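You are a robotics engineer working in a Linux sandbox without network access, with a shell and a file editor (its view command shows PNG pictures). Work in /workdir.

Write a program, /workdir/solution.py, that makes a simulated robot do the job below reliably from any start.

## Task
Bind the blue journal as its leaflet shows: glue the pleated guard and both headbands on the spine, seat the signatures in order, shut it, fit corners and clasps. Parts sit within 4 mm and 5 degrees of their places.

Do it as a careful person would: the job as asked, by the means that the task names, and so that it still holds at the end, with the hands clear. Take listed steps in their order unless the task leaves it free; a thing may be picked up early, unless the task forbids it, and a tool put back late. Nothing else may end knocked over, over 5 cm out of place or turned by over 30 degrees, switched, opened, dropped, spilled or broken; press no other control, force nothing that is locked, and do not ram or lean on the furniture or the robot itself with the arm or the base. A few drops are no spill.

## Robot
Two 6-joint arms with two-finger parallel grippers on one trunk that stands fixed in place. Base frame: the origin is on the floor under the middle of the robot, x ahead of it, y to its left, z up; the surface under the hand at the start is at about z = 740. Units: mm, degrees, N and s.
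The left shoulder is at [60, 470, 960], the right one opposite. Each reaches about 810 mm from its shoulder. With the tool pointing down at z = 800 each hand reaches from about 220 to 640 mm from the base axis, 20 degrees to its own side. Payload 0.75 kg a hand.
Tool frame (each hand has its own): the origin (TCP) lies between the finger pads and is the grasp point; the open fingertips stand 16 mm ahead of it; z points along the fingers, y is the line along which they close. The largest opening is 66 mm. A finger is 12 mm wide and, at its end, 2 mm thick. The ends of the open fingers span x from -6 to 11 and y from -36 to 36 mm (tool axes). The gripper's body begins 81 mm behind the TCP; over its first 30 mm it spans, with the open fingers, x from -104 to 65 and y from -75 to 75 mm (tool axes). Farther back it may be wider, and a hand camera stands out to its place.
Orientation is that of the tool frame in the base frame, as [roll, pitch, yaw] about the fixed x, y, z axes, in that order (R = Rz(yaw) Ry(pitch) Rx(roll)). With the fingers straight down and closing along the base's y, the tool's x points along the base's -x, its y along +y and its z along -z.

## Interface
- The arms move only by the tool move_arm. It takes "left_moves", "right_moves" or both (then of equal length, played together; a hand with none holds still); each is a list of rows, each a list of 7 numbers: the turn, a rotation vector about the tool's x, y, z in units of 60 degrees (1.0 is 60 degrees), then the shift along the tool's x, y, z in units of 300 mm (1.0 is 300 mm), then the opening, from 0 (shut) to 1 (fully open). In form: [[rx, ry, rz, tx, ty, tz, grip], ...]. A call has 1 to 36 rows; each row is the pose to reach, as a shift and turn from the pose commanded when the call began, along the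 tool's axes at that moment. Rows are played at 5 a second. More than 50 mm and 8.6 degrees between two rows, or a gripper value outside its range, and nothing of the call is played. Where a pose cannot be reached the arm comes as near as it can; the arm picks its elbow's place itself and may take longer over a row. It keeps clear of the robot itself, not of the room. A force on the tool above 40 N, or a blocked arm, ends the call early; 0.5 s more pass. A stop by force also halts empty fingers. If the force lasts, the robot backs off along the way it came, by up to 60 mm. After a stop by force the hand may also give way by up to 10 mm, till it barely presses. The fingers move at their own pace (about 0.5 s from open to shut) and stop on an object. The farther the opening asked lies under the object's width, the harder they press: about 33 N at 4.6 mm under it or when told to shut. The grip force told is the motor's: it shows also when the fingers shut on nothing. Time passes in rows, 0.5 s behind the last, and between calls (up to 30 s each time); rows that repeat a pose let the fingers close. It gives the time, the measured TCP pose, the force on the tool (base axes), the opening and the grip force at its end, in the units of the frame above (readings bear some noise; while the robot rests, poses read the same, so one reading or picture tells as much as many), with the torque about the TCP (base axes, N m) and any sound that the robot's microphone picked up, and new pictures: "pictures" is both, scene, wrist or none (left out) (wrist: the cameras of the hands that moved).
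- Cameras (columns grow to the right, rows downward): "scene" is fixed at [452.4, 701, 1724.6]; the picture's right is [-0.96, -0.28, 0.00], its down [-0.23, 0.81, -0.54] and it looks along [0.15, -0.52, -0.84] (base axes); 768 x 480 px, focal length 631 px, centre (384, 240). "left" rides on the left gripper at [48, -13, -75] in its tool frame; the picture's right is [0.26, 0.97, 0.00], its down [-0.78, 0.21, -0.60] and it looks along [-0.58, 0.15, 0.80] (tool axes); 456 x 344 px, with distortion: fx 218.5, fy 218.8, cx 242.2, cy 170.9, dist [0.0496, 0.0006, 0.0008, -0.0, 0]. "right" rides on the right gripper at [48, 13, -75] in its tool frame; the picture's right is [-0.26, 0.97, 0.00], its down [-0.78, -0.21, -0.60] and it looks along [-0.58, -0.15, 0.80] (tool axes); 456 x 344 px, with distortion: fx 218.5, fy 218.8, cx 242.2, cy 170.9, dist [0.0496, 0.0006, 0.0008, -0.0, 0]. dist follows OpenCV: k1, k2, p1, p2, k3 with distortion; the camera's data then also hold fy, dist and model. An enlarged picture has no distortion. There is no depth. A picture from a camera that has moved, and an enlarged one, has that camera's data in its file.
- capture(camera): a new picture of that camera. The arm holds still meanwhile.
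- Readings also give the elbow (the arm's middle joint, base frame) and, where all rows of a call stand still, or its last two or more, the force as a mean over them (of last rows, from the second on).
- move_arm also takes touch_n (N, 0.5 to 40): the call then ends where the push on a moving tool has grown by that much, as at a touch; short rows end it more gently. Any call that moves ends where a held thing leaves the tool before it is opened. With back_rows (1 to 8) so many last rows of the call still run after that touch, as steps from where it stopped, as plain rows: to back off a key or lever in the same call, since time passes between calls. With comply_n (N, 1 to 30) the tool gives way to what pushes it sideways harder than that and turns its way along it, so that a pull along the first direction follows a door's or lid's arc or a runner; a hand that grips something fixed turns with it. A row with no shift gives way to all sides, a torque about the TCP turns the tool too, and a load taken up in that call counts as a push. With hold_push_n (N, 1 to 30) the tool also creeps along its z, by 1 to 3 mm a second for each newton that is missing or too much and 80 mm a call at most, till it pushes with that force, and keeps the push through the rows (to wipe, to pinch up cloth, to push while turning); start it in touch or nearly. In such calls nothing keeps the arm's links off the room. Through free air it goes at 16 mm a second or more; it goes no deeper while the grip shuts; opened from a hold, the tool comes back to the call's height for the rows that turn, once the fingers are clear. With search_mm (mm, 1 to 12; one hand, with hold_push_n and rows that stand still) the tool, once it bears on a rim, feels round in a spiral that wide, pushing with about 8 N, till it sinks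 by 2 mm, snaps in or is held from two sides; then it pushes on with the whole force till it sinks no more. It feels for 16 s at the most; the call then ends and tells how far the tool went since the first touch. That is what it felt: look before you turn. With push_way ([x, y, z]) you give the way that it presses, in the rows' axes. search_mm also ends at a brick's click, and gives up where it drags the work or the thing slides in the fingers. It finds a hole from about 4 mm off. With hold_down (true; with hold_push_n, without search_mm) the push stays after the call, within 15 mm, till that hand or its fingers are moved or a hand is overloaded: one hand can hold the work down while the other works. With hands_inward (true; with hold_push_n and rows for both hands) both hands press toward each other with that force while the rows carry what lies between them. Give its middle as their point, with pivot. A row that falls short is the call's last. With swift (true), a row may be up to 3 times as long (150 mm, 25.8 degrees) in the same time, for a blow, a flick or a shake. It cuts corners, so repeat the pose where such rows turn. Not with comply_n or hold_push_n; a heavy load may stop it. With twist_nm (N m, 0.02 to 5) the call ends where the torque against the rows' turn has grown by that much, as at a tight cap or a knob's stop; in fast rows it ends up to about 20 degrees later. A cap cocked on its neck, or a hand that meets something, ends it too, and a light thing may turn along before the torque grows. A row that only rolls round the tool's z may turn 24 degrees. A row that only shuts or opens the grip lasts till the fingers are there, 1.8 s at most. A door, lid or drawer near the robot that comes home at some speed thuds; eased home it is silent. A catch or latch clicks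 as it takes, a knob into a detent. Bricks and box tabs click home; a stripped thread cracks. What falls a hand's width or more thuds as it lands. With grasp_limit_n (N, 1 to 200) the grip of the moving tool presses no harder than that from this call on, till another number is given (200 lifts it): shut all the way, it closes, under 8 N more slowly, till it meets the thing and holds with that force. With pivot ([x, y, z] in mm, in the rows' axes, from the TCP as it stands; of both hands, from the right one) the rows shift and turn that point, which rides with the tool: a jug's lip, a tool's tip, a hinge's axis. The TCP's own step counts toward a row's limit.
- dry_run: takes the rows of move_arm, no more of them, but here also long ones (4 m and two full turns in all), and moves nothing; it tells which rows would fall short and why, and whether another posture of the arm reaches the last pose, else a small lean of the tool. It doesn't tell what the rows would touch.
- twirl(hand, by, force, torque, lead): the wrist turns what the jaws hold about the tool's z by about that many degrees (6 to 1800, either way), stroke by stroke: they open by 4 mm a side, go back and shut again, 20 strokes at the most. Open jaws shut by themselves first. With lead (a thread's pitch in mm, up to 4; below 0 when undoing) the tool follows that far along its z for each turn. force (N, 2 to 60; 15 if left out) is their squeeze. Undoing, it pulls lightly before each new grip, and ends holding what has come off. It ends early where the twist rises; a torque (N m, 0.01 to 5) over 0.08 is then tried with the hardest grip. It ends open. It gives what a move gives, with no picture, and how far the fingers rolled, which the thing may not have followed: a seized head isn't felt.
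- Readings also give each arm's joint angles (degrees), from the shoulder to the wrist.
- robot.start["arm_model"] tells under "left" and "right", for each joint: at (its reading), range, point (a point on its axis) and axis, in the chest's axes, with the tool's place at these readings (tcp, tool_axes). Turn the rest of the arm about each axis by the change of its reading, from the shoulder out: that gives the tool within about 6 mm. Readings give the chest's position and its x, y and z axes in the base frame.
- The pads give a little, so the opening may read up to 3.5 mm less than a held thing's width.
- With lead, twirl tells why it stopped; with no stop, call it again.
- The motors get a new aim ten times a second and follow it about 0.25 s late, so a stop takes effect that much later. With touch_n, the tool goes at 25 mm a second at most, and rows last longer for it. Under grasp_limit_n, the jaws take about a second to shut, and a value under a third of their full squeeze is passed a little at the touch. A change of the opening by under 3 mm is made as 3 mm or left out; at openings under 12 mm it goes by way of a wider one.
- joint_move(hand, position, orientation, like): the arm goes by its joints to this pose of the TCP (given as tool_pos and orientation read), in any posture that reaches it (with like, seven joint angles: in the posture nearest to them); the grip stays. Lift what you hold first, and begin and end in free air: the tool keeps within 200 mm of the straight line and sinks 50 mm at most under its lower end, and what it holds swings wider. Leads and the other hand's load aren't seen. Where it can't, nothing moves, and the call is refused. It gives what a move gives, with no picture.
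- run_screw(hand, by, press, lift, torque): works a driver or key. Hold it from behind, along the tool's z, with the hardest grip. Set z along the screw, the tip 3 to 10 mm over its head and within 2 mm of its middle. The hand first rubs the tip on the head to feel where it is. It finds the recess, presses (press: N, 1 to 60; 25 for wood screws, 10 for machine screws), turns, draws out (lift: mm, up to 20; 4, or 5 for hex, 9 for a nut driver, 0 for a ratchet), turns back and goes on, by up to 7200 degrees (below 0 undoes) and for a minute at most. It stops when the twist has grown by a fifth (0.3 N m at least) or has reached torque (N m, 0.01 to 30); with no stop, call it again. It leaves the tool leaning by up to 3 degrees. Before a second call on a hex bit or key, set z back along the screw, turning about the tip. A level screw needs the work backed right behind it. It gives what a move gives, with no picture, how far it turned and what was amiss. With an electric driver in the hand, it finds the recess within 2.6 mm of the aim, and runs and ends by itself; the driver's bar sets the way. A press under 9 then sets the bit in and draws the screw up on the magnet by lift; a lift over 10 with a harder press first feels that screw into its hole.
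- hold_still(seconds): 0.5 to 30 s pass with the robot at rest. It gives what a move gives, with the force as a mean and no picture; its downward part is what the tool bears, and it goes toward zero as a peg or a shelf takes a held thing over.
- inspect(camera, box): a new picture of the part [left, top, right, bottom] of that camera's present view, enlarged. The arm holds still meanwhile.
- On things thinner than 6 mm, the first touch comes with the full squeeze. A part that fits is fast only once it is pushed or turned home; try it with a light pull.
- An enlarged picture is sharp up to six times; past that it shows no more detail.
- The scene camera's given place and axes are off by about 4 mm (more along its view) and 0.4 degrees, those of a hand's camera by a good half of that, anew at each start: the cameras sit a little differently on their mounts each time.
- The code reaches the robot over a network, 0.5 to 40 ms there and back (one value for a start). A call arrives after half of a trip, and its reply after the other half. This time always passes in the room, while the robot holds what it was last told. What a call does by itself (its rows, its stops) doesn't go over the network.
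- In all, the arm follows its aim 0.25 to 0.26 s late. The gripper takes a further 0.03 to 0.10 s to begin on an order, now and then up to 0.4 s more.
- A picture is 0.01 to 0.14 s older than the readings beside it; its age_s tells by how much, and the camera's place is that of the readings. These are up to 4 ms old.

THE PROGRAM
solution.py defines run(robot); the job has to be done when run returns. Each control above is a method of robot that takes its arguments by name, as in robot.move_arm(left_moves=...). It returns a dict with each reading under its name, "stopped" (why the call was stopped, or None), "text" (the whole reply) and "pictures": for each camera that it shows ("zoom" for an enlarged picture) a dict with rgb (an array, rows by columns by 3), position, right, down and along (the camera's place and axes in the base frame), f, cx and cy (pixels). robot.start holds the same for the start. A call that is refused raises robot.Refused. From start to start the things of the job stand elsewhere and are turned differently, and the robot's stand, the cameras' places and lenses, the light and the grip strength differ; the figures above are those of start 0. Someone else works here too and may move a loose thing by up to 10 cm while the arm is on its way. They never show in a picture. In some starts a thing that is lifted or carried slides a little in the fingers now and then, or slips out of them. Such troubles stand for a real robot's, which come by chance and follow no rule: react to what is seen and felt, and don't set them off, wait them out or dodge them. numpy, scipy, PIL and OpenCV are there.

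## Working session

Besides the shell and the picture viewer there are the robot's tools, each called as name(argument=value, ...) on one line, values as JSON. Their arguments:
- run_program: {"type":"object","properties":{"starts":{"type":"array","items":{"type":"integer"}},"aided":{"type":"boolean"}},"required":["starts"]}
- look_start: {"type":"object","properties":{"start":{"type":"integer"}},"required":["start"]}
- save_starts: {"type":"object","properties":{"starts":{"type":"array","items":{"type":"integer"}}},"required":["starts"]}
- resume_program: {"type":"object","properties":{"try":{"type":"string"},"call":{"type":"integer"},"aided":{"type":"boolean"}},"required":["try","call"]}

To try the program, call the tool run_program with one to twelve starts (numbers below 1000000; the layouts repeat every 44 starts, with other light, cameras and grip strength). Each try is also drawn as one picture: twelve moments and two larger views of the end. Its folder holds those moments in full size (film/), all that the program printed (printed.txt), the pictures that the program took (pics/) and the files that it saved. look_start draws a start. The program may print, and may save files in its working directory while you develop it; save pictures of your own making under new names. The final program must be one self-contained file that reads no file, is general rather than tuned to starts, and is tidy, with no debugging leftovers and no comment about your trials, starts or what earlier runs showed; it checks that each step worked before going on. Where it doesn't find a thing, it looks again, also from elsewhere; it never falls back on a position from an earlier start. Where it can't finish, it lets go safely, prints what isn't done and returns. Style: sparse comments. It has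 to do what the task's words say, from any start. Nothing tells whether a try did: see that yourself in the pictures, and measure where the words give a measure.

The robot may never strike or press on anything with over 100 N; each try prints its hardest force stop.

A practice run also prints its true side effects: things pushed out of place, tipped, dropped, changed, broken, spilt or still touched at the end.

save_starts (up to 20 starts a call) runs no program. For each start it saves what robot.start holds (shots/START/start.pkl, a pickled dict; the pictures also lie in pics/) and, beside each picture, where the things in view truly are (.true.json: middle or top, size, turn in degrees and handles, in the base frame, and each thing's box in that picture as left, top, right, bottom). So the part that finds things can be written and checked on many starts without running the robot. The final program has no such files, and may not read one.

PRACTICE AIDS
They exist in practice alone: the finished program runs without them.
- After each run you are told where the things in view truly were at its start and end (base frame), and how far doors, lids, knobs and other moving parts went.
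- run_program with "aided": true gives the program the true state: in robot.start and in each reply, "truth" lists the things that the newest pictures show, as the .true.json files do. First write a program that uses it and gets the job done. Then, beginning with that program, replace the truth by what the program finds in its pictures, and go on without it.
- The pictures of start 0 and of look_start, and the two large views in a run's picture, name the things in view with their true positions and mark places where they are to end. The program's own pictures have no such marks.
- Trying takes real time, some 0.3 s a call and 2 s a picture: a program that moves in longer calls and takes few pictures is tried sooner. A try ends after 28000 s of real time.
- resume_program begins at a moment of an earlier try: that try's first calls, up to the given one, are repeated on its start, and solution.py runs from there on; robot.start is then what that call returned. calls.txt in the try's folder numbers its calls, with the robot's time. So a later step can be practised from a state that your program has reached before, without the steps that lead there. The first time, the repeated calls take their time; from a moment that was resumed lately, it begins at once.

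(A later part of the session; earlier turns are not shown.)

```bash
cd /workdir && cat src/a_geom.py src/c_models.py src/d_kin.py src/e_hand.py
```

```text
from collections import namedtuple
from functools import partial
from itertools import product

import cv2
import numpy as np
from scipy.optimize import linear_sum_assignment
from scipy.spatial import ConvexHull, cKDTree
from scipy.spatial.transform import Rotation

X, Y, Z = np.eye(3)
DOWN = np.diag([-1.0, 1.0, -1.0])


def rot(v):
    return cv2.Rodrigues(np.radians(np.asarray(v, float)))[0]


def rotvec(R):
    return Rotation.from_matrix(R).as_rotvec(degrees=True)


def pose(p=(0, 0, 0), R=None):
    T = np.eye(4)
    T[:3, 3] = p
    if R is not None:
        T[:3, :3] = R
    return T


def above(T, height):
    return pose(height * Z) @ T


def over(T, height):
    """A tool's pose drawn upward in the plane of its fingers."""
    return pose(height * unit(Z - T[2, 1] * T[:3, 1])) @ T


def inv(T):
    return pose(-T[:3, :3].T @ T[:3, 3], T[:3, :3].T)


def apply(T, p):
    return np.asarray(p, float) @ T[:3, :3].T + T[:3, 3]


def unit(v):
    return v / (np.linalg.norm(v, axis=-1, keepdims=True) + 1e-12)


def nudge(T, d):
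    """T shifted by d[:3] (mm) and turned about its own origin by d[3:] (degrees), both in base axes."""
    return pose(T[:3, 3] + d[:3], rot(d[3:]) @ T[:3, :3])


def gap_between(A, B):
    """The nudge that takes B to A."""
    return np.r_[A[:3, 3] - B[:3, 3], rotvec(A[:3, :3] @ B[:3, :3].T)]


def heading(T):
    return np.degrees(np.arctan2(T[1, 0] - T[0, 1], T[0, 0] + T[1, 1]))


def spread(mm, deg):
    return np.diag(np.r_[np.broadcast_to(mm, 3), np.broadcast_to(deg, 3)].astype(float) ** 2)


def turned(cov, R):
    both = np.kron(np.eye(2), R)
    return both @ cov @ both.T


def lever(r):
    """How points at r from an origin move with a nudge."""
    r = np.radians(np.asarray(r, float))
    J = np.zeros(r.shape[:-1] + (3, 6))
    J[..., :3] = np.eye(3)
    J[..., 3], J[..., 4], J[..., 5] = np.cross(X, r), np.cross(Y, r), np.cross(Z, r)
    return J


def carry(r):
    """How a nudge of one frame shows in a frame fixed to it at r."""
    return np.vstack([lever(r), np.eye(6)[3:]])


# ---------------------------------------------------------------- the parts (mm)

def box(x, y, z):
    return np.array([(a, b, c) for a in span(x) for b in span(y) for c in span(z)], float)


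def span(a):
    return (-a, a) if np.isscalar(a) else a


def prism(profile, axis, ends):
    return np.array([np.insert(np.array(p, float), axis, e) for p in profile for e in span(ends)])


def drum(radii, heights, centre=(0, 0)):
    turn = np.arange(20) * np.pi / 10
    return np.array([(centre[0] + r * np.cos(a), centre[1] + r * np.sin(a), z)
                     for r, z in zip(np.broadcast_to(radii, len(heights)), heights) for a in turn])


def cover_shape(label):
    """The hinge is the x axis; the open cover lies along +y with its inner face at z = 0."""
    solids = [(box(85, (0, 112), (-4, 0)), 'navy'), (box(80.3, (3, 107.5), (0, 0.1)), 'cream')]
    solids += [(box((x - 11, x + 11), (90.5, 112.3), (-4.3, 0.3)), 'brown') for x in (-32, 32)]
    if label:
        solids.append((box(33.2, (25.1, 75), (0.1, 0.2)), 'green', 0.5))
    return Shape(solids, 1)


def signature_shape(colour):
    tab = TAB[colour]
    return Shape([(prism([(-1, 0), (1, 0), (1.85, 3), (1.85, 90), (-1.85, 90), (-1.85, 3)], 0, 73), 'paper'),
                  (box((tab - 10, tab + 10), 2.4, (81, 105)), colour, 2)])


def palm_shape(side):
    """The gripper's body, its two cameras and the wrist."""
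    sizes = [((-26, 24), 75, (-105, -81)), ((-36, 24), 30, (-160, -100)), ((-104, -30), 26, (-140, -88)),
             ((24, 65), (-1 * side, -25 * side), (-100, -72)), ((40, 76), (-1 * side, -25 * side), (-141, -100)),
             (26, 30, (-230, -150))]
    return Shape([(box(*size), 'black', 0) for size in sizes])


# The binding board's origin is the top of the spine where the case lies in the middle of its block.
LEVEL, DECK, MAT = 774.0, -26.0, -34.0
RACK, STANDS, HOLDER = (198, 236, 274, 312, 350), (-285, -345), (65, -335)
ORDER = ('red', 'yellow', 'green', 'blue', 'purple')
TAB = {colour: 24 * (k - 2) for k, colour in enumerate(ORDER)}
PITCH = 7.2

TABLE = Shape([(box((-400, 600), 900, (MAT - 30, MAT)), 'mat', 0)])
BOARD = Shape([(box((-162, 122), 390, (-32, DECK)), 'wood', 0.5), (box(95, 100, (DECK, -4)), 'block', 0.5),
               (drum(24, (DECK, 20), HOLDER), 'cork', 0.5)]
              + [(box((-60, 40), (y + 3 * w, y + 9 * w), (DECK, -4.5)), 'cork', 0.3) for y in RACK for w in (1, -1)]
              + [(box((-140, -50), (y - 2, y + 2), (DECK, 14)), 'steel') for y in STANDS], 1)
SPINE = Shape([(box(85, 23, (-4, 0)), 'navy'), (box(83.4, 21.1, (0, 0.1)), 'lining')], 1)
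FRONT, BACK = cover_shape(True), cover_shape(False)
SIGNATURES = {colour: signature_shape(colour) for colour in ORDER}
GUARD = Shape([(box(75.5, 18.7, (0, 2)), 'grey')] + [(box((73.7 * w, 75.5 * w), 18.7, (0, 15)), 'grey', 3) for w in (1, -1)]
              + [(prism([(y - 0.7, 0), (y + 0.7, 0), (y + 0.7, 15.2), (y, 19.2), (y - 0.7, 15.2)], 0, 75.5), 'grey')
                 for y in PITCH * (np.arange(6) - 2.5)])
BAND = Shape([(box(4, 17.9, (0.85, 11.35)), 'cloth'), (box(3.2, 17.2, (0, 1)), 'cloth', 0),
              (prism([(x * w, z) for w in (1, -1) for x, z in ((4, 11.35), (4, 12), (3.24, 14.35), (1.24, 15.8))], 1, 18), 'stripe')]
             + [(box(3.99, (17.7 * w, 17.89 * w), (0.86, 11.3)), 'cloth', 1.5) for w in (1, -1)])
CLASP = Shape([(box(7.9, 28.9, (0, 1.4)), 'brass'), (drum((4.5, 4.5, 2.7), (1.4, 2.4, 4.4)), 'brass', 0)]
              + [(prism(np.array(leg) * [w, 1], 0, 7.9), 'brass') for w in (1, -1)
                 for leg in ([(28.9, 0), (27.5, 0), (27.5, -14.9), (28.9, -14.9)],
                             [(28.9, -14.9), (27.5, -14.9), (29.1, -19.3), (29.9, -19.3)])])
CORNER = Shape([(box((-24, 1.6), 3.42, (0, 1.2)), 'brass'), (box((0, 1.6), 3.42, (-24, 0)), 'brass')]
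               + [(np.array([(x, w * (y - t), z) for t in (0, 1) for x, y, z in
                             ((0, 3.42, 0), (-24, 3.42, 0), (-22, 3.6, -4), (-2, 4.5, -24), (-0.5, 4.5, -24))]), 'brass')
                  for w in (1, -1)])
BOTTLE = Shape([(drum((10, 17, 17), (31, 37, 105)), 'white'), (drum(9.5, (17, 31)), 'green'), (drum((1.3, 3.7), (0, 17)), 'green')])

TRUNK = Shape([(box((-200, 140), 600, (600, 872)), 'black', 0)], 50)
LIMB = Shape([(box(48, 48, (-40, 335)), 'black', 0)])
BLADE = np.array([(8.7, -0.1, 16), (-1, -0.1, 16), (8.7, 2.15, 16), (-1, 2.15, 16), (18, 4.5, -30), (18, 22.3, -30),
                  (-26.6, 7.05, -55), (-26.6, 22, -55)])
HEEL = np.array([(x, y, z) for x, z in ((16, -30), (27.5, -46), (27.5, -53), (20, -59), (20, -81), (-24, -81), (-24, -52))
                 for y in (1.6 - z / 10, 26)])
FINGERS = [Shape([(BLADE * [1, way, 1], 'black'), (HEEL * [1, way, 1], 'black', 0)]) for way in (1, -1)]


# ---------------------------------------------------------------- arm kinematics

UPPER, CRANK, FORE, REACH = 305.8, 11.22, 300.0, 199.7
SIDE = {'left': 1, 'right': -1}


def shoulder(side):
    return np.array([60.0, 470.0 * side, 960.0])


def limbs(side, q):
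    """The poses of the upper arm and the forearm."""
    waist = rot(-side * q[0] * Z)
    upper = pose(shoulder(side), waist @ rot((q[1] + CRANK) * Y))
    return upper, pose(apply(upper, UPPER * Z), waist @ rot((q[1] + q[2]) * Y))


def forward(side, q):
    """The tool's pose, and its nudge per degree of each of the six joints."""
    (s, waist), (elbow, fore) = ((T[:3, 3], T[:3, :3]) for T in limbs(side, q))
    wrist = elbow + fore[:, 2] * FORE
    rolled = fore @ rot(-side * q[3] * Z)
    R = rolled @ rot(q[4] * Y) @ rot(-side * q[5] * Z)
    p = wrist + R[:, 2] * REACH
    axes = np.array([-side * Z, waist[:, 1], waist[:, 1], -side * fore[:, 2], rolled[:, 1], -side * R[:, 2]])
    arms = np.radians(p - np.array([s, s, elbow, wrist, wrist, wrist]))
    return pose(p, R), np.c_[np.cross(axes, arms), axes].T


def stretch(side, T):
    return np.linalg.norm(T[:3, 3] - T[:3, 2] * REACH - shoulder(side))


def inverse(side, T):
    d = T[:3, 3] - T[:3, 2] * REACH - shoulder(side)
    r = min(np.linalg.norm(d), UPPER + FORE - 0.01)
    around, fall = np.degrees([np.arctan2(d[1], d[0]), np.arccos(d[2] / np.linalg.norm(d))])
    a, b = np.degrees(np.arccos([(UPPER ** 2 + r * r - FORE ** 2) / (2 * UPPER * r),
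                                 (FORE ** 2 + r * r - UPPER ** 2) / (2 * FORE * r)]))
    M = (rot(around * Z) @ rot((fall + b) * Y)).T @ T[:3, :3]
    roll, bend, spin = np.degrees([np.arctan2(M[1, 2], M[0, 2]), np.arccos(np.clip(M[2, 2], -1, 1)),
                                   np.arctan2(M[2, 1], -M[2, 0])])
    return np.array([-side * around, fall - a - CRANK, a + b + CRANK, -side * roll, bend, -side * spin])


# ---------------------------------------------------------------- one arm with its camera

HUB = np.array([450.0, 0.0, 800.0])
DRIFT = spread(0.8, 0.2)
SAG = np.array([0, -1.25, -0.45, 0, 0, 0])
FRICTION = np.array([0.18, 0.9, 0.25, 0.08, 0.08, 0.2])
SLACK = np.array([0.03, 0.1, 0.05, 0.05, 0.05, 0.05])
PINCH = np.array([3.85, 0, 11.0])
PLAY = np.array([0.3, 0.3, 0.3, 0.4, 0.4, 0.5])
LOWEST, HIGHEST = np.array([-170, -90, 5, -165, 16, -170]), np.array([170, 68, 170, 165, 122, 170])


class Trouble(Exception):
    pass


def picture_pose(picture):
    axes = np.array([picture['right'], picture['down'], picture['along']]).T
    return pose(picture['position'], Rotation.from_matrix(axes).as_matrix())


def between(A, B, t):
    return nudge(A, t * gap_between(B, A))


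class Hand:
    """Keeps the tool's true pose from the motor readings and a running calibration."""

    def __init__(self, robot, name):
        self.robot, self.name, self.side = robot, name, SIDE[name]
        self.tool = Frame()
        self.camera = Frame(parent=self.tool)
        self.fingers = [Body('finger', shape, parent=self.tool) for shape in FINGERS]
        self.palm = Body('palm', palm_shape(self.side), parent=self.tool)
        self.limbs = [Body('arm', LIMB), Body('arm', LIMB)]
        # Joint offsets, error of the base, and what neither explains.
        self.state = np.zeros(18)
        self.cov = np.zeros((18, 18))
        self.cov[:6, :6] = np.diag(np.square([2.0, 1.0, 1.0, 4.0, 2.0, 3.0]))
        self.cov[6:12, 6:12], self.cov[12:, 12:] = spread(7, 0.5), DRIFT
        self.leads = np.array([SAG - FRICTION, SAG + FRICTION])
        self.way, self.run, self.practised = np.zeros((3, 6), int)
        self.q = self.mate = self.held = self.hold = self.held_gap = None
        self.grip, self.adrift = 1.0, True
        self.update(robot.start)
        self.camera.local = inv(self.told) @ picture_pose(robot.start['pictures'][name])
        self.goal, self.order = self.q, self.q + SAG
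        self.aim = forward(self.side, self.order)[0]

    def read(self, reply):
        self.update(reply)
        self.mate.update(reply)

    def update(self, reply):
        get = lambda key: np.array(reply[f'{self.name}_{key}'], float)
        self.reply, self.gap = reply, float(get('finger_gap'))
        self.told = pose(get('tool_pos'), Rotation.from_euler('xyz', get('orientation'), degrees=True).as_matrix())
        q = np.delete(get('joint angles'), 2)
        T, J = forward(self.side, q)
        q = q + np.linalg.solve(J.T @ J + np.eye(6), J.T @ gap_between(self.told, T))
        if self.q is not None:
            moved = np.abs(q - self.q).max()
            keep = np.exp(-moved / 25 - 0.03 * (moved > 0.08))
            self.state[12:] *= keep
            self.cov[12:] *= keep
            self.cov[:, 12:] *= keep
            self.cov[12:, 12:] += (1 - keep ** 2) * DRIFT
        self.q = q
        self.tool.T = self.true_pose(q)
        for finger, way in zip(self.fingers, (1, -1)):
            finger.local = pose(way * self.gap / 2 * Y)
        self.limbs[0].T, self.limbs[1].T = limbs(self.side, q)

    def base(self):
        return nudge(pose(HUB), self.state[6:12]) @ pose(-HUB)

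    def true_pose(self, q):
        return nudge(self.base() @ forward(self.side, q + self.state[:6])[0], self.state[12:])

    def joints_for(self, T):
        return inverse(self.side, inv(self.base()) @ nudge(T, -self.state[12:])) - self.state[:6]

    def ease(self, T):
        """How far a pose is from the ends of the arm's reach, in mm or degrees; below 0 it can't be reached."""
        q = self.joints_for(T)
        return min(598 - stretch(self.side, inv(self.base()) @ T), 2 * (q - LOWEST).min(), 2 * (HIGHEST - q).min())

    def sensitivity(self):
        return np.hstack([forward(self.side, self.q + self.state[:6])[1], carry(self.tool.p - HUB), np.eye(6)])

    def prior(self):
        H = self.sensitivity()
        return self.true_pose(self.q), H @ self.cov @ H.T

    def learn(self, T, cov):
        """Takes over a pose of the tool that was fitted from self.prior()."""
        H, before = self.sensitivity(), self.prior()[1]
        gain = self.cov @ H.T @ np.linalg.inv(before)
        for _ in range(3):
            self.state += gain @ gap_between(T, self.true_pose(self.q))
        self.cov = self.cov - gain @ (before - cov) @ gain.T
        self.tool.T = self.true_pose(self.q)

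    def solids(self, T, gap):
        """The gripper at that pose and opening, for clearance()."""
        return [(shape, T @ pose(way * gap / 2 * Y)) for shape, way in zip(FINGERS, (1, -1))] + [(self.palm.shape, T)]

    def send(self, order):
        """A joint move; it ends more exactly than rows do and makes the commanded pose a known one."""
        aim = forward(self.side, order)[0]
        angles = Rotation.from_matrix(aim[:3, :3]).as_euler('xyz', degrees=True)
        try:
            self.read(self.robot.joint_move(hand=self.name, position=aim[:3, 3].tolist(), orientation=angles.tolist(),
                                            like=np.insert(order, 2, 0).tolist()))
        except self.robot.Refused:
            return play({self: [order]})
        self.order, self.aim, self.adrift = order, aim, False
        return self.check()

    @property
    def dropped(self):
        return self.held is not None and self.gap < self.held_gap - 2

    def check(self, may_touch=False):
        """Whether the last call ran to its end; raises Trouble where it ended badly."""
        stopped = self.reply['stopped']
        cut = bool(stopped) or 'out of reach' in self.reply['text']
        if cut:
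            self.goal, self.order, self.adrift = self.q, self.q + self.lead, True
            self.aim = forward(self.side, self.order)[0]
        if self.dropped:
            raise Trouble(f'the {self.held.name} slipped from the fingers')
        if stopped and not may_touch:
            raise Trouble(f'the {self.name} arm was stopped: {stopped}')
        return not cut

    def orders(self, path):
        """Commands for a path of joint angles; each joint is led by what sag and friction hold back in its direction."""
        last, orders = self.goal, []
        for q in path:
            going = np.abs(q - last) > SLACK
            way = np.where(going, q > last, self.way)
            self.run = np.where(way == self.way, self.run, 0) + np.abs(q - last) * going
            before, self.way, last = self.lead, way, np.where(going, q, last)
            if not orders:
                orders.append(self.goal + 0.15 * before + 0.85 * self.lead)
            orders.append(q + self.lead)
        self.goal = path[-1]
        return orders

    @property
    def lead(self):
        return self.leads[self.way, np.arange(6)]

    def adapt(self, gain):
        """Corrects the leads by the miss of a move that ended in free air."""
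        weight = np.array([1, 1, 1, 2.5, 2.5, 2.5])
        J = forward(self.side, self.q)[1] * weight[:, None] * (self.run > 0.2)
        change = np.linalg.solve(J.T @ J + 2 * np.eye(6), J.T @ (weight * gap_between(self.meant, self.tool.T)))
        change *= gain / max(np.abs(change).max(), 1)
        self.leads += 0.35 * change
        self.leads[self.way, np.arange(6)] += 0.65 * change

    def arc(self, A, B, speed=30):
        """Joint angles from A to B, by the joints."""
        a, b = self.joints_for(A), self.joints_for(B)
        n = int(max(np.linalg.norm(B[:3, 3] - A[:3, 3]) / speed, np.abs(b - a).max() / 6)) + 2
        t = np.linspace(0, 1, n + 1)[1:]
        return list(a + np.outer(0.5 * t + 0.5 * t * t * (3 - 2 * t), b - a))

    def straight(self, A, B, speed):
        """Joint angles from A to B, on a straight line."""
        d = gap_between(B, A)
        n = int(max(np.linalg.norm(d[:3]) / speed, np.linalg.norm(d[3:]) / 5)) + 1
        return [self.joints_for(between(A, B, (k + 1) / n)) for k in range(n)]

    @property
    def meant(self):
        """Where the last motion was meant to end."""
        return self.true_pose(self.goal)

    def follow(self, path, **options):
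        return play({self: self.orders(path)}, **options)

    def line(self, T, speed=12, **options):
        return self.follow(self.straight(self.meant, T, speed), **options)

    def shift(self, d, speed=12, **options):
        return self.line(pose(d) @ self.meant, speed, **options)

    def step(self, T):
        """A short, exact move; joints that turn back take up their friction first."""
        lead = self.lead
        ready, order = self.orders([self.joints_for(T)])
        if np.abs(self.lead - lead)[:3].max() > 0.6:
            self.send(ready)
        return self.send(order)

    def settle(self, T, run=-12 * Z, tolerance=0.6, tries=4):
        """Comes to T along the vector run; where it misses, it goes back and allows for the miss."""
        for _ in range(tries):
            goal = self.joints_for(T)
            way = goal - self.joints_for(pose(-run) @ T)
            start = goal - np.where(way > 0, 1, -1) * np.maximum(np.abs(way), PLAY)
            self.follow(list(np.linspace(self.goal, start, int(np.abs(start - self.goal).max() / 0.8) + 3)[1:]))
            self.adapt(0.2)
            self.step(T)
            self.adapt(0.9 if np.abs(goal - self.practised).max() > 3 else 0.55)
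            self.practised = goal
            miss = gap_between(T, self.tool.T)
            if np.linalg.norm(np.r_[miss[:3] - 0.6 * unit(run) * (miss[:3] @ unit(run)), 0.4 * miss[3:]]) < tolerance:
                break
        return miss

    def relax(self):
        """Takes the command back to where the arm stands, so that it no longer presses."""
        self.goal, self.run = self.q, np.zeros(6)
        return play({self: [self.q + self.leads.mean(0)] * 2})

    def jaws(self, gap, **options):
        self.grip = float(np.clip(gap / 66, 0, 1))
        return play({self: [self.order] * (6 if options else 3)}, **options)

    def find_mount(self):
        """Finds how the camera sits on the hand from the outline of the fingers."""
        prior = self.camera.T, spread(2.5, 0.25)
        views = [self.picture()] + [self.picture(apply(f.T, box(14, 14, (0, 16)))) for f in self.fingers]
        search(views[:1], self.fingers, self.fingers, self.camera, prior[1])
        return refine(views, self.fingers, self.fingers, {self.camera: prior}).share()

    def picture(self, points=None, margin=8):
        """An enlarged view that holds the points, or the whole view."""
        given = self.robot.start['pictures'][self.name]
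        return zoomed(self.robot, self.name, given, self.camera, points, margin)


def play(orders, **options):
    """Sends joint commands {hand: list}, all of one length, as rows; False if the robot ended the call early."""
    hands = list(orders)
    poses, last = [], np.array([h.order for h in hands])
    for step in np.stack(list(orders.values()), 1):
        d = np.array([gap_between(forward(h.side, a)[0], forward(h.side, b)[0]) for h, a, b in zip(hands, step, last)])
        n = int(max(np.linalg.norm(d[:, :3], axis=1).max() / 42, np.linalg.norm(d[:, 3:], axis=1).max() / 7.5,
                    np.abs(step - last).max() / 9)) + 1
        poses += [[forward(h.side, q)[0] for h, q in zip(hands, last + (step - last) * (k + 1) / n)] for k in range(n)]
        last = step
    for part in np.array_split(np.array(poses), (len(poses) + 21) // 22):
        rows = {h.name + '_moves': [[*(rotvec(D[:3, :3]) / 60).tolist(), *(D[:3, 3] / 300).tolist(), h.grip]
                                    for D in inv(h.aim) @ part[:, k]] for k, h in enumerate(hands)}
        hands[0].read(hands[0].robot.move_arm(**rows, **options))
        for k, h in enumerate(hands):
            h.aim, h.order = part[-1, k], last[k]
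        if not all([h.check('touch_n' in options) for h in hands]):
            return False
    return True


def zoomed(robot, name, given, camera, points, margin):
    size = np.array(given['rgb'].shape[1::-1], float)
    middle, half = size / 2, size / 2
    if points is not None:
        v = apply(inv(camera.T), points)
        uv = np.array([given['cx'], given['cy']]) + given['f'] * v[:, :2] / np.maximum(v[:, 2:], 20)
        low, high = np.clip(uv.min(0) - margin, 0, size), np.clip(uv.max(0) + margin, 0, size)
        half = size / 2 * np.clip(((high - low) / size).max(), 1 / 6, 1)
        middle = np.clip((low + high) / 2, half, size - half)
    box_ = [int(round(a)) for a in (*(middle - half), *(middle + half))]
    return View(robot.inspect(camera=name, box=box_)['pictures']['zoom'], camera)
```

```bash
cd /workdir && cat src/f_bench.py src/g_find.py | head -c 29900
```

```text
# ---------------------------------------------------------------- the bench: what is where, and how to get there

FLAT = spread((1, 1, 0.02), (0.01, 0.01, 0.7))
APART = 72


def lean(angle, yaw=0):
    """The tool's axes when its fingers lean away from the robot."""
    return rot(yaw * Z) @ rot(-angle * Y) @ DOWN


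def placed(bodies):
    return [(b.shape, b.T) for b in bodies]


def in_sight(eye, target, solids, but):
    """Whether nothing lies between the eye and the target, but within that distance of it."""
    far = np.linalg.norm(target - eye)
    return all(shape.cast(apply(inv(T), eye), ((target - eye) / far @ T[:3, :3])[None])[0][0] > far - but for shape, T in solids)


class Bench:
    def __init__(self, robot):
        self.robot = robot
        self.left, self.right = self.hands = Hand(robot, 'left'), Hand(robot, 'right')
        self.left.mate, self.right.mate = self.right, self.left
        self.scene = Frame(picture_pose(robot.start['pictures']['scene']))
        self.scene_cov = spread(4, 0.4)
        self.table = Body('table', TABLE, pose([500, 0, LEVEL]))
        self.board = Body('binding board', BOARD, pose([500, 90, LEVEL]))
        self.spine = Body('case', SPINE, parent=self.board)
        self.spine.cov = self.spine.play = 0.2 * FLAT
        self.covers = [Body('front board', FRONT, parent=self.spine), Body('back board', BACK, parent=self.spine)]
        for cover, yaw in zip(self.covers, (0, 180)):
            cover.local = pose(R=rot(yaw * Z)) @ pose(23 * Y)
            cover.cov = cover.play = spread(0.01, (1, 0.01, 0.01))
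        self.parts, self.obstacles = [], [Body('trunk', TRUNK)]

    def add(self, name, shape, local, cov, play=0.1 * FLAT):
        part = Body(name, shape, self.board.T @ local, self.board)
        part.cov, part.play = cov, play
        self.parts.append(part)
        return part

    def things(self, but=()):
        """All that stands on the table."""
        return [b for b in [self.table, self.board, self.spine] + self.covers + self.parts
                if b not in but and not any(b.rides(h.tool) for h in self.hands)]

    def arms(self):
        return [b for h in self.hands for b in h.fingers + h.limbs + [h.palm, h.held] if b]

    def everything(self):
        return self.things() + self.arms()

    # -- seeing

    def scene_view(self, points=None):
        return zoomed(self.robot, 'scene', self.robot.start['pictures']['scene'], self.scene, points, 4)

    def find(self, thing, marks, radius, yaws):
        """Finds the binding board or the case in the scene camera's view, by those marks on it."""
        view, before = self.scene_view(), (thing.T, self.scene.T)
        thing.T = scan(view, marks, self.things(), thing, radius, 7, yaws)[0][1]
        search([view], marks, self.everything(), thing, 4 * FLAT)
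        ends = [box(140, (0, y), 10) for y in (390, -390)] if thing is self.board else [box(90, 140, (0, 110))]
        views = [view] + [self.scene_view(apply(thing.T, end)) for end in ends]
        priors = {thing: (thing.T, 16 * FLAT), self.scene: (self.scene.T, self.scene_cov)}
        fit = refine(views, marks, self.everything(), priors)
        self.note('find', None, what=thing.name, share=fit.share(), p=thing.p, yaw=heading(thing.T))
        if fit.share() < 0.5:
            thing.T, self.scene.T = before
            return False
        self.scene_cov = spread(0.5, 0.03)
        return True

    def find_board(self, radius, yaws, but=()):
        marks = [b for b in self.marks() if b not in but]
        if not (self.find(self.board, marks, radius, yaws) or self.find(self.board, marks, 300, range(-32, 33, 4))):
            raise Trouble('the binding board is not to be found')
        self.doubt_hands()

    def doubt_hands(self):
        """The hands are calibrated by the binding board, so they take over what is unsure about its place."""
        for hand in self.hands:
            hand.cov[6:12, 6:12] += spread((1.5, 1.5, 0), (0, 0, 0.2))

    def marks(self):
        """The things whose places are known well enough to find a camera by them."""
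        return [b for b in self.things([self.table]) if b.cov is None or np.trace(b.cov[:3, :3]) < 3]

    def locate(self, hand):
        """Finds the hand from its whole view, and gives that."""
        view, world, marks = hand.picture(), self.everything(), self.marks()
        T, cov = hand.prior()
        best = 0, T
        for k in range(3):
            hand.tool.T = T
            if k or np.trace(cov[:3, :3]) > 9:
                search([view], marks, world, hand.tool, cov * (1 + k), tries=3000)
                search([view], marks, world, hand.tool, spread(2, 0.7))
            fit = refine([view], marks, world, {hand.tool: (T, cov)})
            if fit.share() > best[0]:
                best = fit.share(), hand.tool.T
            if fit.share() > 0.62:
                break
        hand.tool.T = best[1] if best[0] > 0.45 else T
        self.note('locate', view, hand, share=best[0], n=fit.length()[1], d=gap_between(best[1], T))
        if best[0] <= 0.45 and fit.length()[1] > 500:
            raise Trouble('the binding board is not where it was')
        return view

    def look(self, hands, things=(), spots=None):
        """Fits the hands and the things to new pictures of the spots (lists of points; else the things themselves)."""
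        views, priors = [], {}
        for hand in hands:
            priors[hand.tool] = hand.prior()
            views += [self.locate(hand)] + [hand.picture(p) for p in spots or [b.corners for b in things]]
        world = self.everything()
        seen = self.marks() + [b for b in things if b not in self.marks()]
        priors.update({thing: (thing.T, turned(thing.cov + thing.play, thing.parent.R)) for thing in things})
        was = {frame: frame.local for frame in priors}

        def fitted(priors):
            for frame in priors:
                frame.local = was[frame]
            for thing in things:
                if np.trace(priors[thing][1]) > 12:
                    search(views, [b for b in world if b.rides(thing)], world, thing, priors[thing][1], 2500)
            return refine(views, seen, world, priors, widths=(5, 3, 1.8)), {frame: frame.local for frame in priors}, priors

        fit, poses, priors = fitted(priors)
        for thing in things:
            if fit.share(thing) < 0.62:
                stray = 200 * thing.play if thing.stray is None else thing.stray
                strayed = fitted({**priors, thing: (priors[thing][0], priors[thing][1] + turned(stray, thing.parent.R))})
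                if strayed[0].share(thing) > fit.share(thing) + 0.12:
                    self.note('STRAYED', None, what=thing.name, was=fit.share(thing), now=strayed[0].share(thing))
                    fit, poses, priors = strayed
        for frame, local in poses.items():
            frame.local = local
        for hand in hands:
            hand.learn(hand.tool.T, fit.cov[hand.tool])
        for thing in things:
            thing.cov = turned(fit.cov[thing], thing.parent.R.T)
        for v in views:
            self.note('look', v, fit=fit, things=things, priors=priors, was=was, last=v is views[-1])
        return fit

    def note(self, *a, **k):
        pass

    # -- moving

    def room(self, hand, T, gap=None, but=(), most=25.0):
        """How far the gripper at T, and what it holds, is from the things on the table."""
        mine = hand.solids(T, hand.gap if gap is None else gap)
        if hand.held and hand.held not in but:
            mine.append((hand.held.shape, T @ hand.held.local))
        return clearance(mine, placed(self.things(but) + self.obstacles), most)

    def apart(self, hand, T):
        """How far the gripper at T is from the other one."""
        return clearance(hand.solids(T, hand.gap), placed(hand.mate.fingers + [hand.mate.palm]), APART)

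    def bottom(self, hand, T):
        solids = hand.solids(T, 66) + ([(hand.held.shape, T @ hand.held.local)] if hand.held else [])
        return min(apply(P, shape.corners)[:, 2].min() for shape, P in solids)

    def top(self):
        return max(b.corners[:, 2].max() for b in self.things())

    def raised(self, hand, T, height):
        """T lifted till nothing of the hand is under that height; it leans and draws in as far as the reach asks for."""
        inward = unit((shoulder(hand.side) - T[:3, 3]) * [1, 1, 0])
        axis = T[:3, 1] * np.sign(np.cross(T[:3, 2], T[:3, 1]) @ inward)
        for k in range(30):
            P = nudge(T, np.r_[10 * max(k - 6, 0) * inward, 6 * min(k, 6) * axis])
            P = above(P, max(height - self.bottom(hand, P), 0))
            if hand.ease(P) > 4:
                return P
        return T

    def free(self, hand, start, path, need):
        dense = [hand.true_pose(q) for a, b in zip([hand.joints_for(start)] + path, path) for q in ((a + b) / 2, b)]
        least = min(self.apart(hand, start), APART) - 6
        return all(self.room(hand, T, most=need + 1) > need and self.apart(hand, T) > least for T in dense)

    def route(self, hand, start, T):
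        """Joint angles from start to T through free air: directly where there is room, else over the top."""
        first, last = (min(0.7 * self.room(hand, P) - 1, 16) for P in (start, T))
        path = hand.arc(start, T)
        if self.free(hand, start, path, max(min(first, last), min(np.linalg.norm(T[:3, 3] - start[:3, 3]) / 6 - 15, 12))):
            return path
        for height in self.top() + np.array([-75, -45, -10, 25, 85]):
            A, B = self.raised(hand, start, height), self.raised(hand, T, height)
            up, over, down = hand.straight(start, A, 22), hand.arc(A, B), hand.straight(B, T, 18)
            if self.free(hand, A, over, 16) and self.free(hand, start, up, first) and self.free(hand, B, down, last):
                return up + over + over[-1:] + down
        return None

    def travel(self, hand, T, may_ask=True):
        """Moves to T; the other hand makes way where it has to."""
        if hand.adrift:
            hand.step(hand.tool.T)
        path = self.route(hand, hand.meant, T) if self.apart(hand, T) >= APART else None
        if path is None and may_ask:
            self.travel(hand.mate, self.parking(hand.mate), False)
            path = self.route(hand, hand.meant, T)
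        if path is None:
            raise Trouble(f'the {hand.name} arm has no free way')
        if not hand.follow(path + path[-1:]):
            raise Trouble(f'the {hand.name} arm fell short on its way')
        hand.adapt(0.35)

    def parking(self, hand):
        """A pose out of the other hand's way and, as far as can be, out of the scene camera's."""
        spots = apply(self.board.T, list(product((-180, -20, 140), range(-400, 401, 100), [0])))
        options = []
        for turn in (-30, -55, 0, 25):
            R = rot(turn * hand.side * Z)
            T = pose(shoulder(hand.side) + R @ [270, 0, 60], R @ lean(0))
            arm = hand.solids(T, 66) + [(LIMB, P) for P in limbs(hand.side, inverse(hand.side, T))]
            options.append((sum(not in_sight(self.scene.p, p, arm, 0) for p in spots), T))
        return min(options, key=lambda option: option[0])[1]

    def park(self):
        for hand in sorted(self.hands, key=lambda hand: -hand.tool.p[2]):
            self.travel(hand, self.parking(hand))

    def viewpoint(self, hand, target, distance, dip, yaw, busy=(), around=((0, 0, 0),)):
        """A pose from which the hand's camera sees the target from about that distance and direction, clear of the busy solids."""
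        camera, options = hand.camera.local, []
        for more, up, side, steeper, turn in product(range(0, 250, 25), (0.4, 0.25, 0.55), (0, -0.4, 0.4),
                                                     (0, -10, 10, 20, -20, 35), (0, -15, 15, -35, 35)):
            cost = more / 50 + abs(up - 0.4) * 3 + abs(side) + abs(steeper) / 12 + abs(turn) / 18
            options.append((cost, distance + more, (side, -up, 1), dip + steeper, yaw + turn))
        for _, far, spot, down, way in sorted(options):
            sight = camera[:3, :3] @ unit(np.array(spot))
            level = DOWN @ sight
            R = lean(np.degrees(np.arctan2(-level[2], level[0])) - down)
            R = rot((way - np.degrees(np.arctan2((R @ sight)[1], (R @ sight)[0]))) * Z) @ R
            T = pose(target - R @ (camera[:3, 3] + sight * far), R)
            if (hand.ease(T) > 8 and all(in_sight(apply(T, camera[:3, 3]), target + d, placed(self.things()), 15) for d in around)
                    and self.room(hand, T) > 20 and clearance(hand.solids(T, hand.gap), busy, APART + 6) > APART + 5):
                return T
        return None


# ---------------------------------------------------------------- finding the loose parts

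UPRIGHT, ON_SIDE = np.eye(3), rot(90 * Y)
LOOSE = {GUARD: ('pleated guard', 1), BAND: ('headband', 2), CLASP: ('clasp', 2)}
FACES = {GUARD: [(UPRIGHT, 180)], BAND: [(UPRIGHT, 180), (ON_SIDE, 360)], CLASP: [(UPRIGHT, 180), (ON_SIDE, 360)]}
TILTS = np.array([rot((a, b, 0)) for a, b in product(range(-32, 33), repeat=2)
                  if 0 < np.hypot(a, b) <= 32 and (a * b == 0 or a % 8 == b % 8 == 0)])
# Pleats and stripes repeat by this much, so a fit may be off by one of them.
REPEAT = {GUARD: PITCH, BAND: 4.4}
# Where the right hand looks for loose parts: the spot on the binding board, distance, dip and direction.
OUTLOOKS = [((10, -280), 380, 65, 0), ((-130, -260), 340, 78, 0), ((-130, -20), 340, 70, 30), ((140, -280), 280, 60, 45),
            ((-90, -370), 260, 88, 0), ((60, -380), 260, 60, -35), ((190, -130), 300, 60, 30), ((0, -60), 330, 60, 45),
            ((-110, -330), 260, 60, 60), ((-110, 150), 380, 55, 60)]
DETAIL = []
SURE = 0.63
BARE = ('wood', 'mat', 'block', 'cream', 'lining')


def on_deck(p, margin=0):
    return (np.abs(p[..., 0] + 20) < 142 - margin) & (np.abs(p[..., 1]) < 390 - margin)


def tipping(T):
    """The turn by which a lying part is off the level."""
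    up = T[:3, np.abs(T[2, :3]).argmax()]
    return unit(np.cross(Z, up * np.sign(up[2]))) * np.degrees(np.arccos(min(abs(up[2]), 1)))


def lying(part, mm, degrees):
    """How unsure the pose of a lying part is: it slides and turns on what bears it, and rocks if it is tipped over an edge."""
    tilt = tipping(part.T)
    tipped = np.linalg.norm(tilt) > 2
    rock = np.r_[0, 0, 0, unit(tilt) * degrees / 40] * tipped
    cov = turned(spread((mm, mm, mm / (4 if tipped else 40)), (0.03, 0.03, degrees)), rot(tilt)) + np.outer(rock, rock)
    reach = carry(part.p - part.middle)
    return reach @ cov @ reach.T


class Chart:
    """A view laid out on a level grid over the binding board, to tell parts by their colours."""

    def __init__(self, view, world, board, middle, reach, step, wood=None):
        x, y = np.meshgrid(*(np.arange(m - r, m + r, step) for m, r in zip(middle, reach)))
        self.view, self.step, self.points = view, step, np.dstack([x, y, np.full_like(x, DECK + 8)])
        p = apply(board.T, self.points)
        self.uv, depth = view.project(p)
        seen, stuff = view.inside(self.uv, 1) & (depth > 20) & (np.linalg.norm(p - view.camera.p, axis=-1) < 520), np.full(x.shape, -1)
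        stuff[seen] = view.cast(world, self.uv[seen])[2]
        self.bare, self.mat = (cv2.erode(np.uint8(np.isin(stuff, [STUFF.index(name) for name in names])), np.ones((3, 3), np.uint8))
                               for names in (BARE, ['mat']))
        colour, deck = np.log(view.sample(self.uv) + 14), stuff == STUFF.index('wood')
        self.wood = np.median(colour[deck], 0) if wood is None and deck.any() else wood
        red, green, blue = (colour - (np.log(COLOUR['wood']) if self.wood is None else self.wood)).transpose(2, 0, 1)
        pink = red + blue - 2 * green
        glare = deck & (colour[..., :2].min(-1) > np.log(256))
        self.cues = {BAND: pink > 0.24, CLASP: (pink < -0.19) & (red - green > -0.22) | glare,
                     GUARD: (blue - red > 0.08) & (red - green > -0.17) & (red < -0.35)}
        self.pale = (pink > 0.14) & (red > -0.8) | (blue - red > 0.15) & (red > -0.3) & (self.mat > 0)

    def hints(self, shape):
        """Spots that have the colours of that kind of part while nothing known stands there."""
        least, usual = {BAND: (4, 35), CLASP: (20, 130), GUARD: (120, 650)}[shape]
        _, _, stats, middles = cv2.connectedComponentsWithStats(self.bare * (self.pale if shape is BAND else self.cues[shape]))
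        blobs = [(abs(np.log(area / usual)), k) for k, area in enumerate(stats[:, 4]) if k and least <= area < 4 * usual]
        return [self.points[0, 0] + self.step * np.r_[middles[k], 0] for _, k in sorted(blobs)[:5]]

    def single_out(self, shape):
        """Keeps to the patch of the part's colour that is largest and nearest the middle."""
        mask = cv2.morphologyEx(self.cues[shape] * self.bare, cv2.MORPH_CLOSE, np.ones((5, 5), np.uint8))
        n, labels, stats, middles = cv2.connectedComponentsWithStats(mask)
        off = np.linalg.norm(middles / len(mask) - 0.5, axis=1)
        self.patch = labels == (1 + np.argmax(stats[1:, 4] * np.exp(-(off[1:] / 0.2) ** 2)) if n > 1 else -1)
        self.patch &= self.bare > 0
        return self

    def covered(self, part):
        """The cells that the coloured bits of the part would cover."""
        stuff = self.view.cast([part], self.uv.reshape(-1, 2))[2].reshape(self.bare.shape)
        return (stuff >= 0) & (stuff != STUFF.index('cloth')) & (self.bare > 0)

    def overlap(self, part):
        covered = self.covered(part)
        return (2 * (covered & self.patch).sum() + 10) / (covered.sum() + self.patch.sum() + 20)

    def offset(self, part):
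        """The shift (board frame) that would bring the part onto the patch."""
        covered = self.covered(part)
        return self.points[self.patch].mean(0) - self.points[covered].mean(0) if covered.any() and self.patch.any() else np.zeros(3)


class Finder(Bench):
    def ground(self, p):
        """The height of what lies under points (board frame)."""
        case = apply(inv(self.board.T), np.vstack([c.corners for c in self.covers]))
        on_case = ((p[..., :2] > case.min(0)[:2]) & (p[..., :2] < case.max(0)[:2])).all(-1)
        return np.where(on_case, 0, np.where(on_deck(p), DECK, MAT))

    def rests(self, shape, spot, R):
        """The ways for a part to lie with its middle about over the spot: flat, or tipped over an edge (board frame)."""
        under = (shape.probes - shape.middle) @ R.T
        under = under[under[:, 2] < under[:, 2].min() + 3]
        sides = ConvexHull(under[:, :2]).equations
        under = under[(under[:, :2] @ sides[:, :2].T + sides[:, 2]).max(1) > -1.2]
        under = under[np.argsort(under[:, 2])]
        under, spot, ways = under[np.unique(under[:, :2] // 1.5, axis=0, return_index=True)[1]], spot * [1, 1, 0], {}
        shifts = np.vstack([np.zeros(3), box(2.5, 2.5, 0)[::2]])
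        for shift, ground in zip(shifts, self.ground(under + spot + shifts[:, None])):
            high, low = ground.max(), ground.min()
            borne = under[ground == high, :2]
            flat = (borne.min(0) < 0).all() and (borne.max(0) > 0).all()
            if (flat, high) not in ways:
                tilt, height = UPRIGHT, high - ((shape.corners - shape.middle) @ R[2]).min()
                if not flat:
                    p = under @ TILTS.transpose(0, 2, 1) + spot + shift
                    foot, prop = (low - p[..., 2]).max(1), np.where(self.ground(p) == high, high - p[..., 2], -99).max(1)
                    k = np.argmin(np.maximum(foot, prop) + 2 * np.abs(foot - prop))
                    tilt, height = TILTS[k], max(foot[k], prop[k])
                ways[flat, high] = pose(spot + height * Z - tilt @ R @ shape.middle, tilt @ R)
        return ways

    def resting(self, shape, spot, R):
        return next(iter(self.rests(shape, spot, R).values()))

    def guesses(self, chart, part, spot):
        """Level poses of the part near the spot that would cover the chart's patch."""
        shape = part.shape
        for face, turn in FACES[shape]:
            found = []
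            for R in (rot(yaw * Z) @ face for yaw in range(0, turn, 5 if shape is GUARD else 10)):
                part.local = pose([*spot[:2], DECK + 8] - R @ shape.middle, R)
                for _ in range(2):
                    part.local = pose(chart.offset(part)) @ part.local
                found.append((chart.overlap(part), part.local))
            yield from (local for _, local in sorted(found, key=lambda option: -option[0])[:3])

    def lays(self, shape, view, local):
        """The ways for a part to rest so that the view shows it about as at that pose."""
        eye, R, ways = apply(inv(self.board.T), view.camera.p), rot(-tipping(local)) @ local[:3, :3], {}
        ray = apply(local, shape.middle) - eye
        for height in np.ptp(shape.corners @ R[2]) / 2 + np.r_[MAT:DECK + 1, 0]:
            for way, rest in self.rests(shape, eye + ray * (height - eye[2]) / ray[2], R).items():
                miss = abs(apply(rest, shape.middle)[2] - height)
                if miss < ways.get(way, (1.2,))[0]:
                    ways[way] = miss, rest
        return [rest for _, rest in ways.values()]

    def near_edge(self, part):
        return np.ptp(self.ground(apply(part.local, part.shape.probes) + box(3, 3, 0)[:, None])) > 0

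    def identify(self, charts, part, spot):
        """Lays the part where it fits the charts best near the spot; gives how well that is."""
        world, views = self.things(), [chart.view for chart in charts]
        earlier = {view.camera: (view.camera.T, spread(1.5, 0.01)) for view in views[:-1]}

        def tried(local, doubt):
            part.local = local
            search(views, [part], world, part, lying(part, doubt, min(2 + 2 * doubt, 6)), 700)
            fit = refine(views, [part], world, {part: (self.board.T @ local, lying(part, 2 + doubt, 6)), **earlier})
            whole = sum(e.weight.sum() * e.spacing for e in outline(views, [part], [], margin=-1e4))
            score = fit.share() * min(fit.length()[1] / (0.6 * whole + 1), 1)
            DETAIL.append((score, [chart.overlap(part) for chart in charts]))
            score = score ** 0.75 * np.mean([chart.overlap(part) for chart in charts]) ** 0.25
            for camera, (T, _) in earlier.items():
                camera.T = T
            return score, part.local, fit.cov[part] + 0.2 / len(views) ** 2 * lying(part, 2, 6)

        shape, rank = part.shape, lambda options: sorted(options, key=lambda option: -option[0])
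        found = rank(tried(rest, doubt) for chart in charts for local in self.guesses(chart, part, spot)
                     for rest in self.lays(shape, chart.view, local) for doubt in (0.4, 1 + shape.radius / 20))
        shifts = {way * REPEAT.get(shape, 0) for way in (0, 1, -1)}
        found = rank(tried(rest, 0.5) for score, local, _ in found[:3] if score > 0.3 for shift in shifts
                     for rest in self.lays(shape, views[-1], local @ pose(shift * Y)))
        if not found:
            return 0
        score, part.local, cov = found[0]
        part.cov, part.play = (turned(c, self.board.R.T) for c in (cov, lying(part, 0.3, 0.3)))
        return score

    def of(self, shape):
        return [part for part in self.parts if part.shape is shape]

    def missing(self, shapes=LOOSE):
        return [shape for shape in shapes if len(self.of(shape)) < LOOSE[shape][1]]

    def settled(self, part):
        """Whether the part lies flat on the binding board, so that it rides along."""
        p = apply(inv(self.board.T), part.corners)
        return p[:, 2].min() > DECK - 1.5 and on_deck(p, -20).all() and on_deck(p.mean(0), 4)

    def doubt(self, part):
        """A loose part will be sought anew; another one will be looked for round where it was."""
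        if part.shape in LOOSE and part.parent is self.board:
            self.parts.remove(part)
        else:
            part.cov = part.cov + 100 * part.play

    def look(self, hands, things=(), spots=None):
        """Also notices loose parts that are no longer where they lay."""
        fit = super().look(hands, things, spots)
        for part in self.things(things):
            if part.shape in LOOSE and part.parent is self.board and fit.length(part)[1] > 90 and fit.share(part) < 0.3 * fit.share():
                self.note('GONE', None, part=part, share=fit.share(part), n=fit.length(part)[1])
                self.doubt(part)
        return fit

    def close_up(self, hand, shape, spot, wood):
        reach = shape.radius + 14
        view = hand.picture(apply(self.board.T, spot + box(reach, reach, 8)))
        view.camera, view.blinds = Frame(view.camera.T), [Body(b.name, b.shape, b.T) for b in self.arms()]
        level = spot + (spot - apply(inv(self.board.T), view.camera.p)) * (spot[2] - DECK - 8) / (view.camera.p[2] - LEVEL - spot[2])
        return Chart(view, self.everything(), self.board, level, (reach, reach), reach / 36, wood).single_out(shape)

    def spot_parts(self, hand):
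        """Adds the missing parts that the hand sees; a doubtful one gets a second look from the side."""
        whole, leads = Chart(self.look([hand]).views[0], self.everything(), self.board, (30, -15), (260, 455), 3), []
        for shape in self.missing():
            sure = len(self.of(shape))
            for spot in whole.hints(shape):
                if sure < LOOSE[shape][1]:
                    part, chart = Body(LOOSE[shape][0], shape, parent=self.board), self.close_up(hand, shape, spot, whole.wood)
                    score = self.identify([chart], part, spot)
                    self.note('lead', chart.view, hand, part=part, score=score, spot=spot)
                    leads.append((score, part, chart))
                    sure += score > SURE
        for score, part, chart in sorted(leads, key=lambda lead: -lead[0]):
            spot = apply(part.local, part.shape.middle)
            known = any((np.abs(apply(inv(other.T), part.middle) - other.shape.middle) < other.shape.high - other.shape.middle + 2).all()
                        for other in self.parts)
            if known or score < 0.4 or not self.missing([part.shape]):
                continue
            least = SURE
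            if score < least or self.near_edge(part):
                around = np.vstack([np.zeros(3), 12 * np.array([X, -X, Y, -Y])])
                seen_from = np.degrees(np.arctan2(*(part.middle - chart.view.camera.p)[1::-1]))
                sides = sorted((70, -45, 15), key=lambda yaw: -min(abs(yaw - seen_from), 70))
                poses = (self.viewpoint(hand, part.middle + 6 * Z, 200 + part.shape.radius, 52, yaw, around=around) for yaw in sides)
                T = next((T for T in poses if T is not None), None)
                if T is not None:
                    self.travel(hand, T)
                    self.look([hand])
                    second = self.close_up(hand, part.shape, spot, whole.wood)
                    score, least = self.identify([chart, second], part, spot), 0.47
                    self.note('second', second.view, hand, part=part, score=score, spot=spot)
            if score > least:
                self.parts.append(part)

    def survey(self, shapes=LOOSE):
        """Looks from one place after the other till all parts of these kinds are known."""
        hand = self.right
        for spot, distance, dip, yaw in OUTLOOKS:
            T = self.viewpoint(hand, apply(self.board.T, [*spot, DECK + 10]), distance, dip, yaw) if self.missing(shapes) else None
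            if T is not None:
                if not hand.held:
                    hand.jaws(66)
                self.travel(hand, T)
                self.spot_parts(hand)

    def need(self, shapes):
        self.survey(shapes)
        if self.missing(shapes):
            raise Trouble(f'a {LOOSE[self.missing(shapes)[0]][0]} is not to be found')

    def read_rack(self, signatures):
        """Sorts the signatures into the rack's slots by the colours of their tabs."""
        hand = self.left
        T = self.viewpoint(hand, apply(self.board.T, [-10, RACK[2] - 30, 75]), 260, 62, -15)
        if T is None:
            raise Trouble('the rack cannot be seen')
        self.travel(hand, T)
        self.look([hand])
        view = hand.picture(np.vstack([s.corners[s.corners[:, 2] > LEVEL + 50] for s in signatures]))
        patch = np.array(list(product((-5, 0, 5), range(-8, 9, 2), (96, 100, 104)))) + [-10, 0, DECK]
        cost = np.zeros((len(ORDER), len(RACK)))
        for (i, colour), (j, y) in product(enumerate(ORDER), enumerate(RACK)):
            seen = tone(view.sample(view.project(apply(self.board.T, patch + [TAB[colour], y, 0]))[0][None])[0])
            cost[i, j] = np.percentile(np.linalg.norm((seen - tone(COLOUR[colour]))[:, 1:], axis=1), 15)
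        for signature, j in zip(signatures, linear_sum_assignment(cost)[1]):
            signature.local = pose([-10, RACK[j], DECK])
        self.note('rack', view, hand, slots=linear_sum_assignment(cost)[1], cost=cost.min(1), next=np.sort(cost, 1)[:, 1])
```

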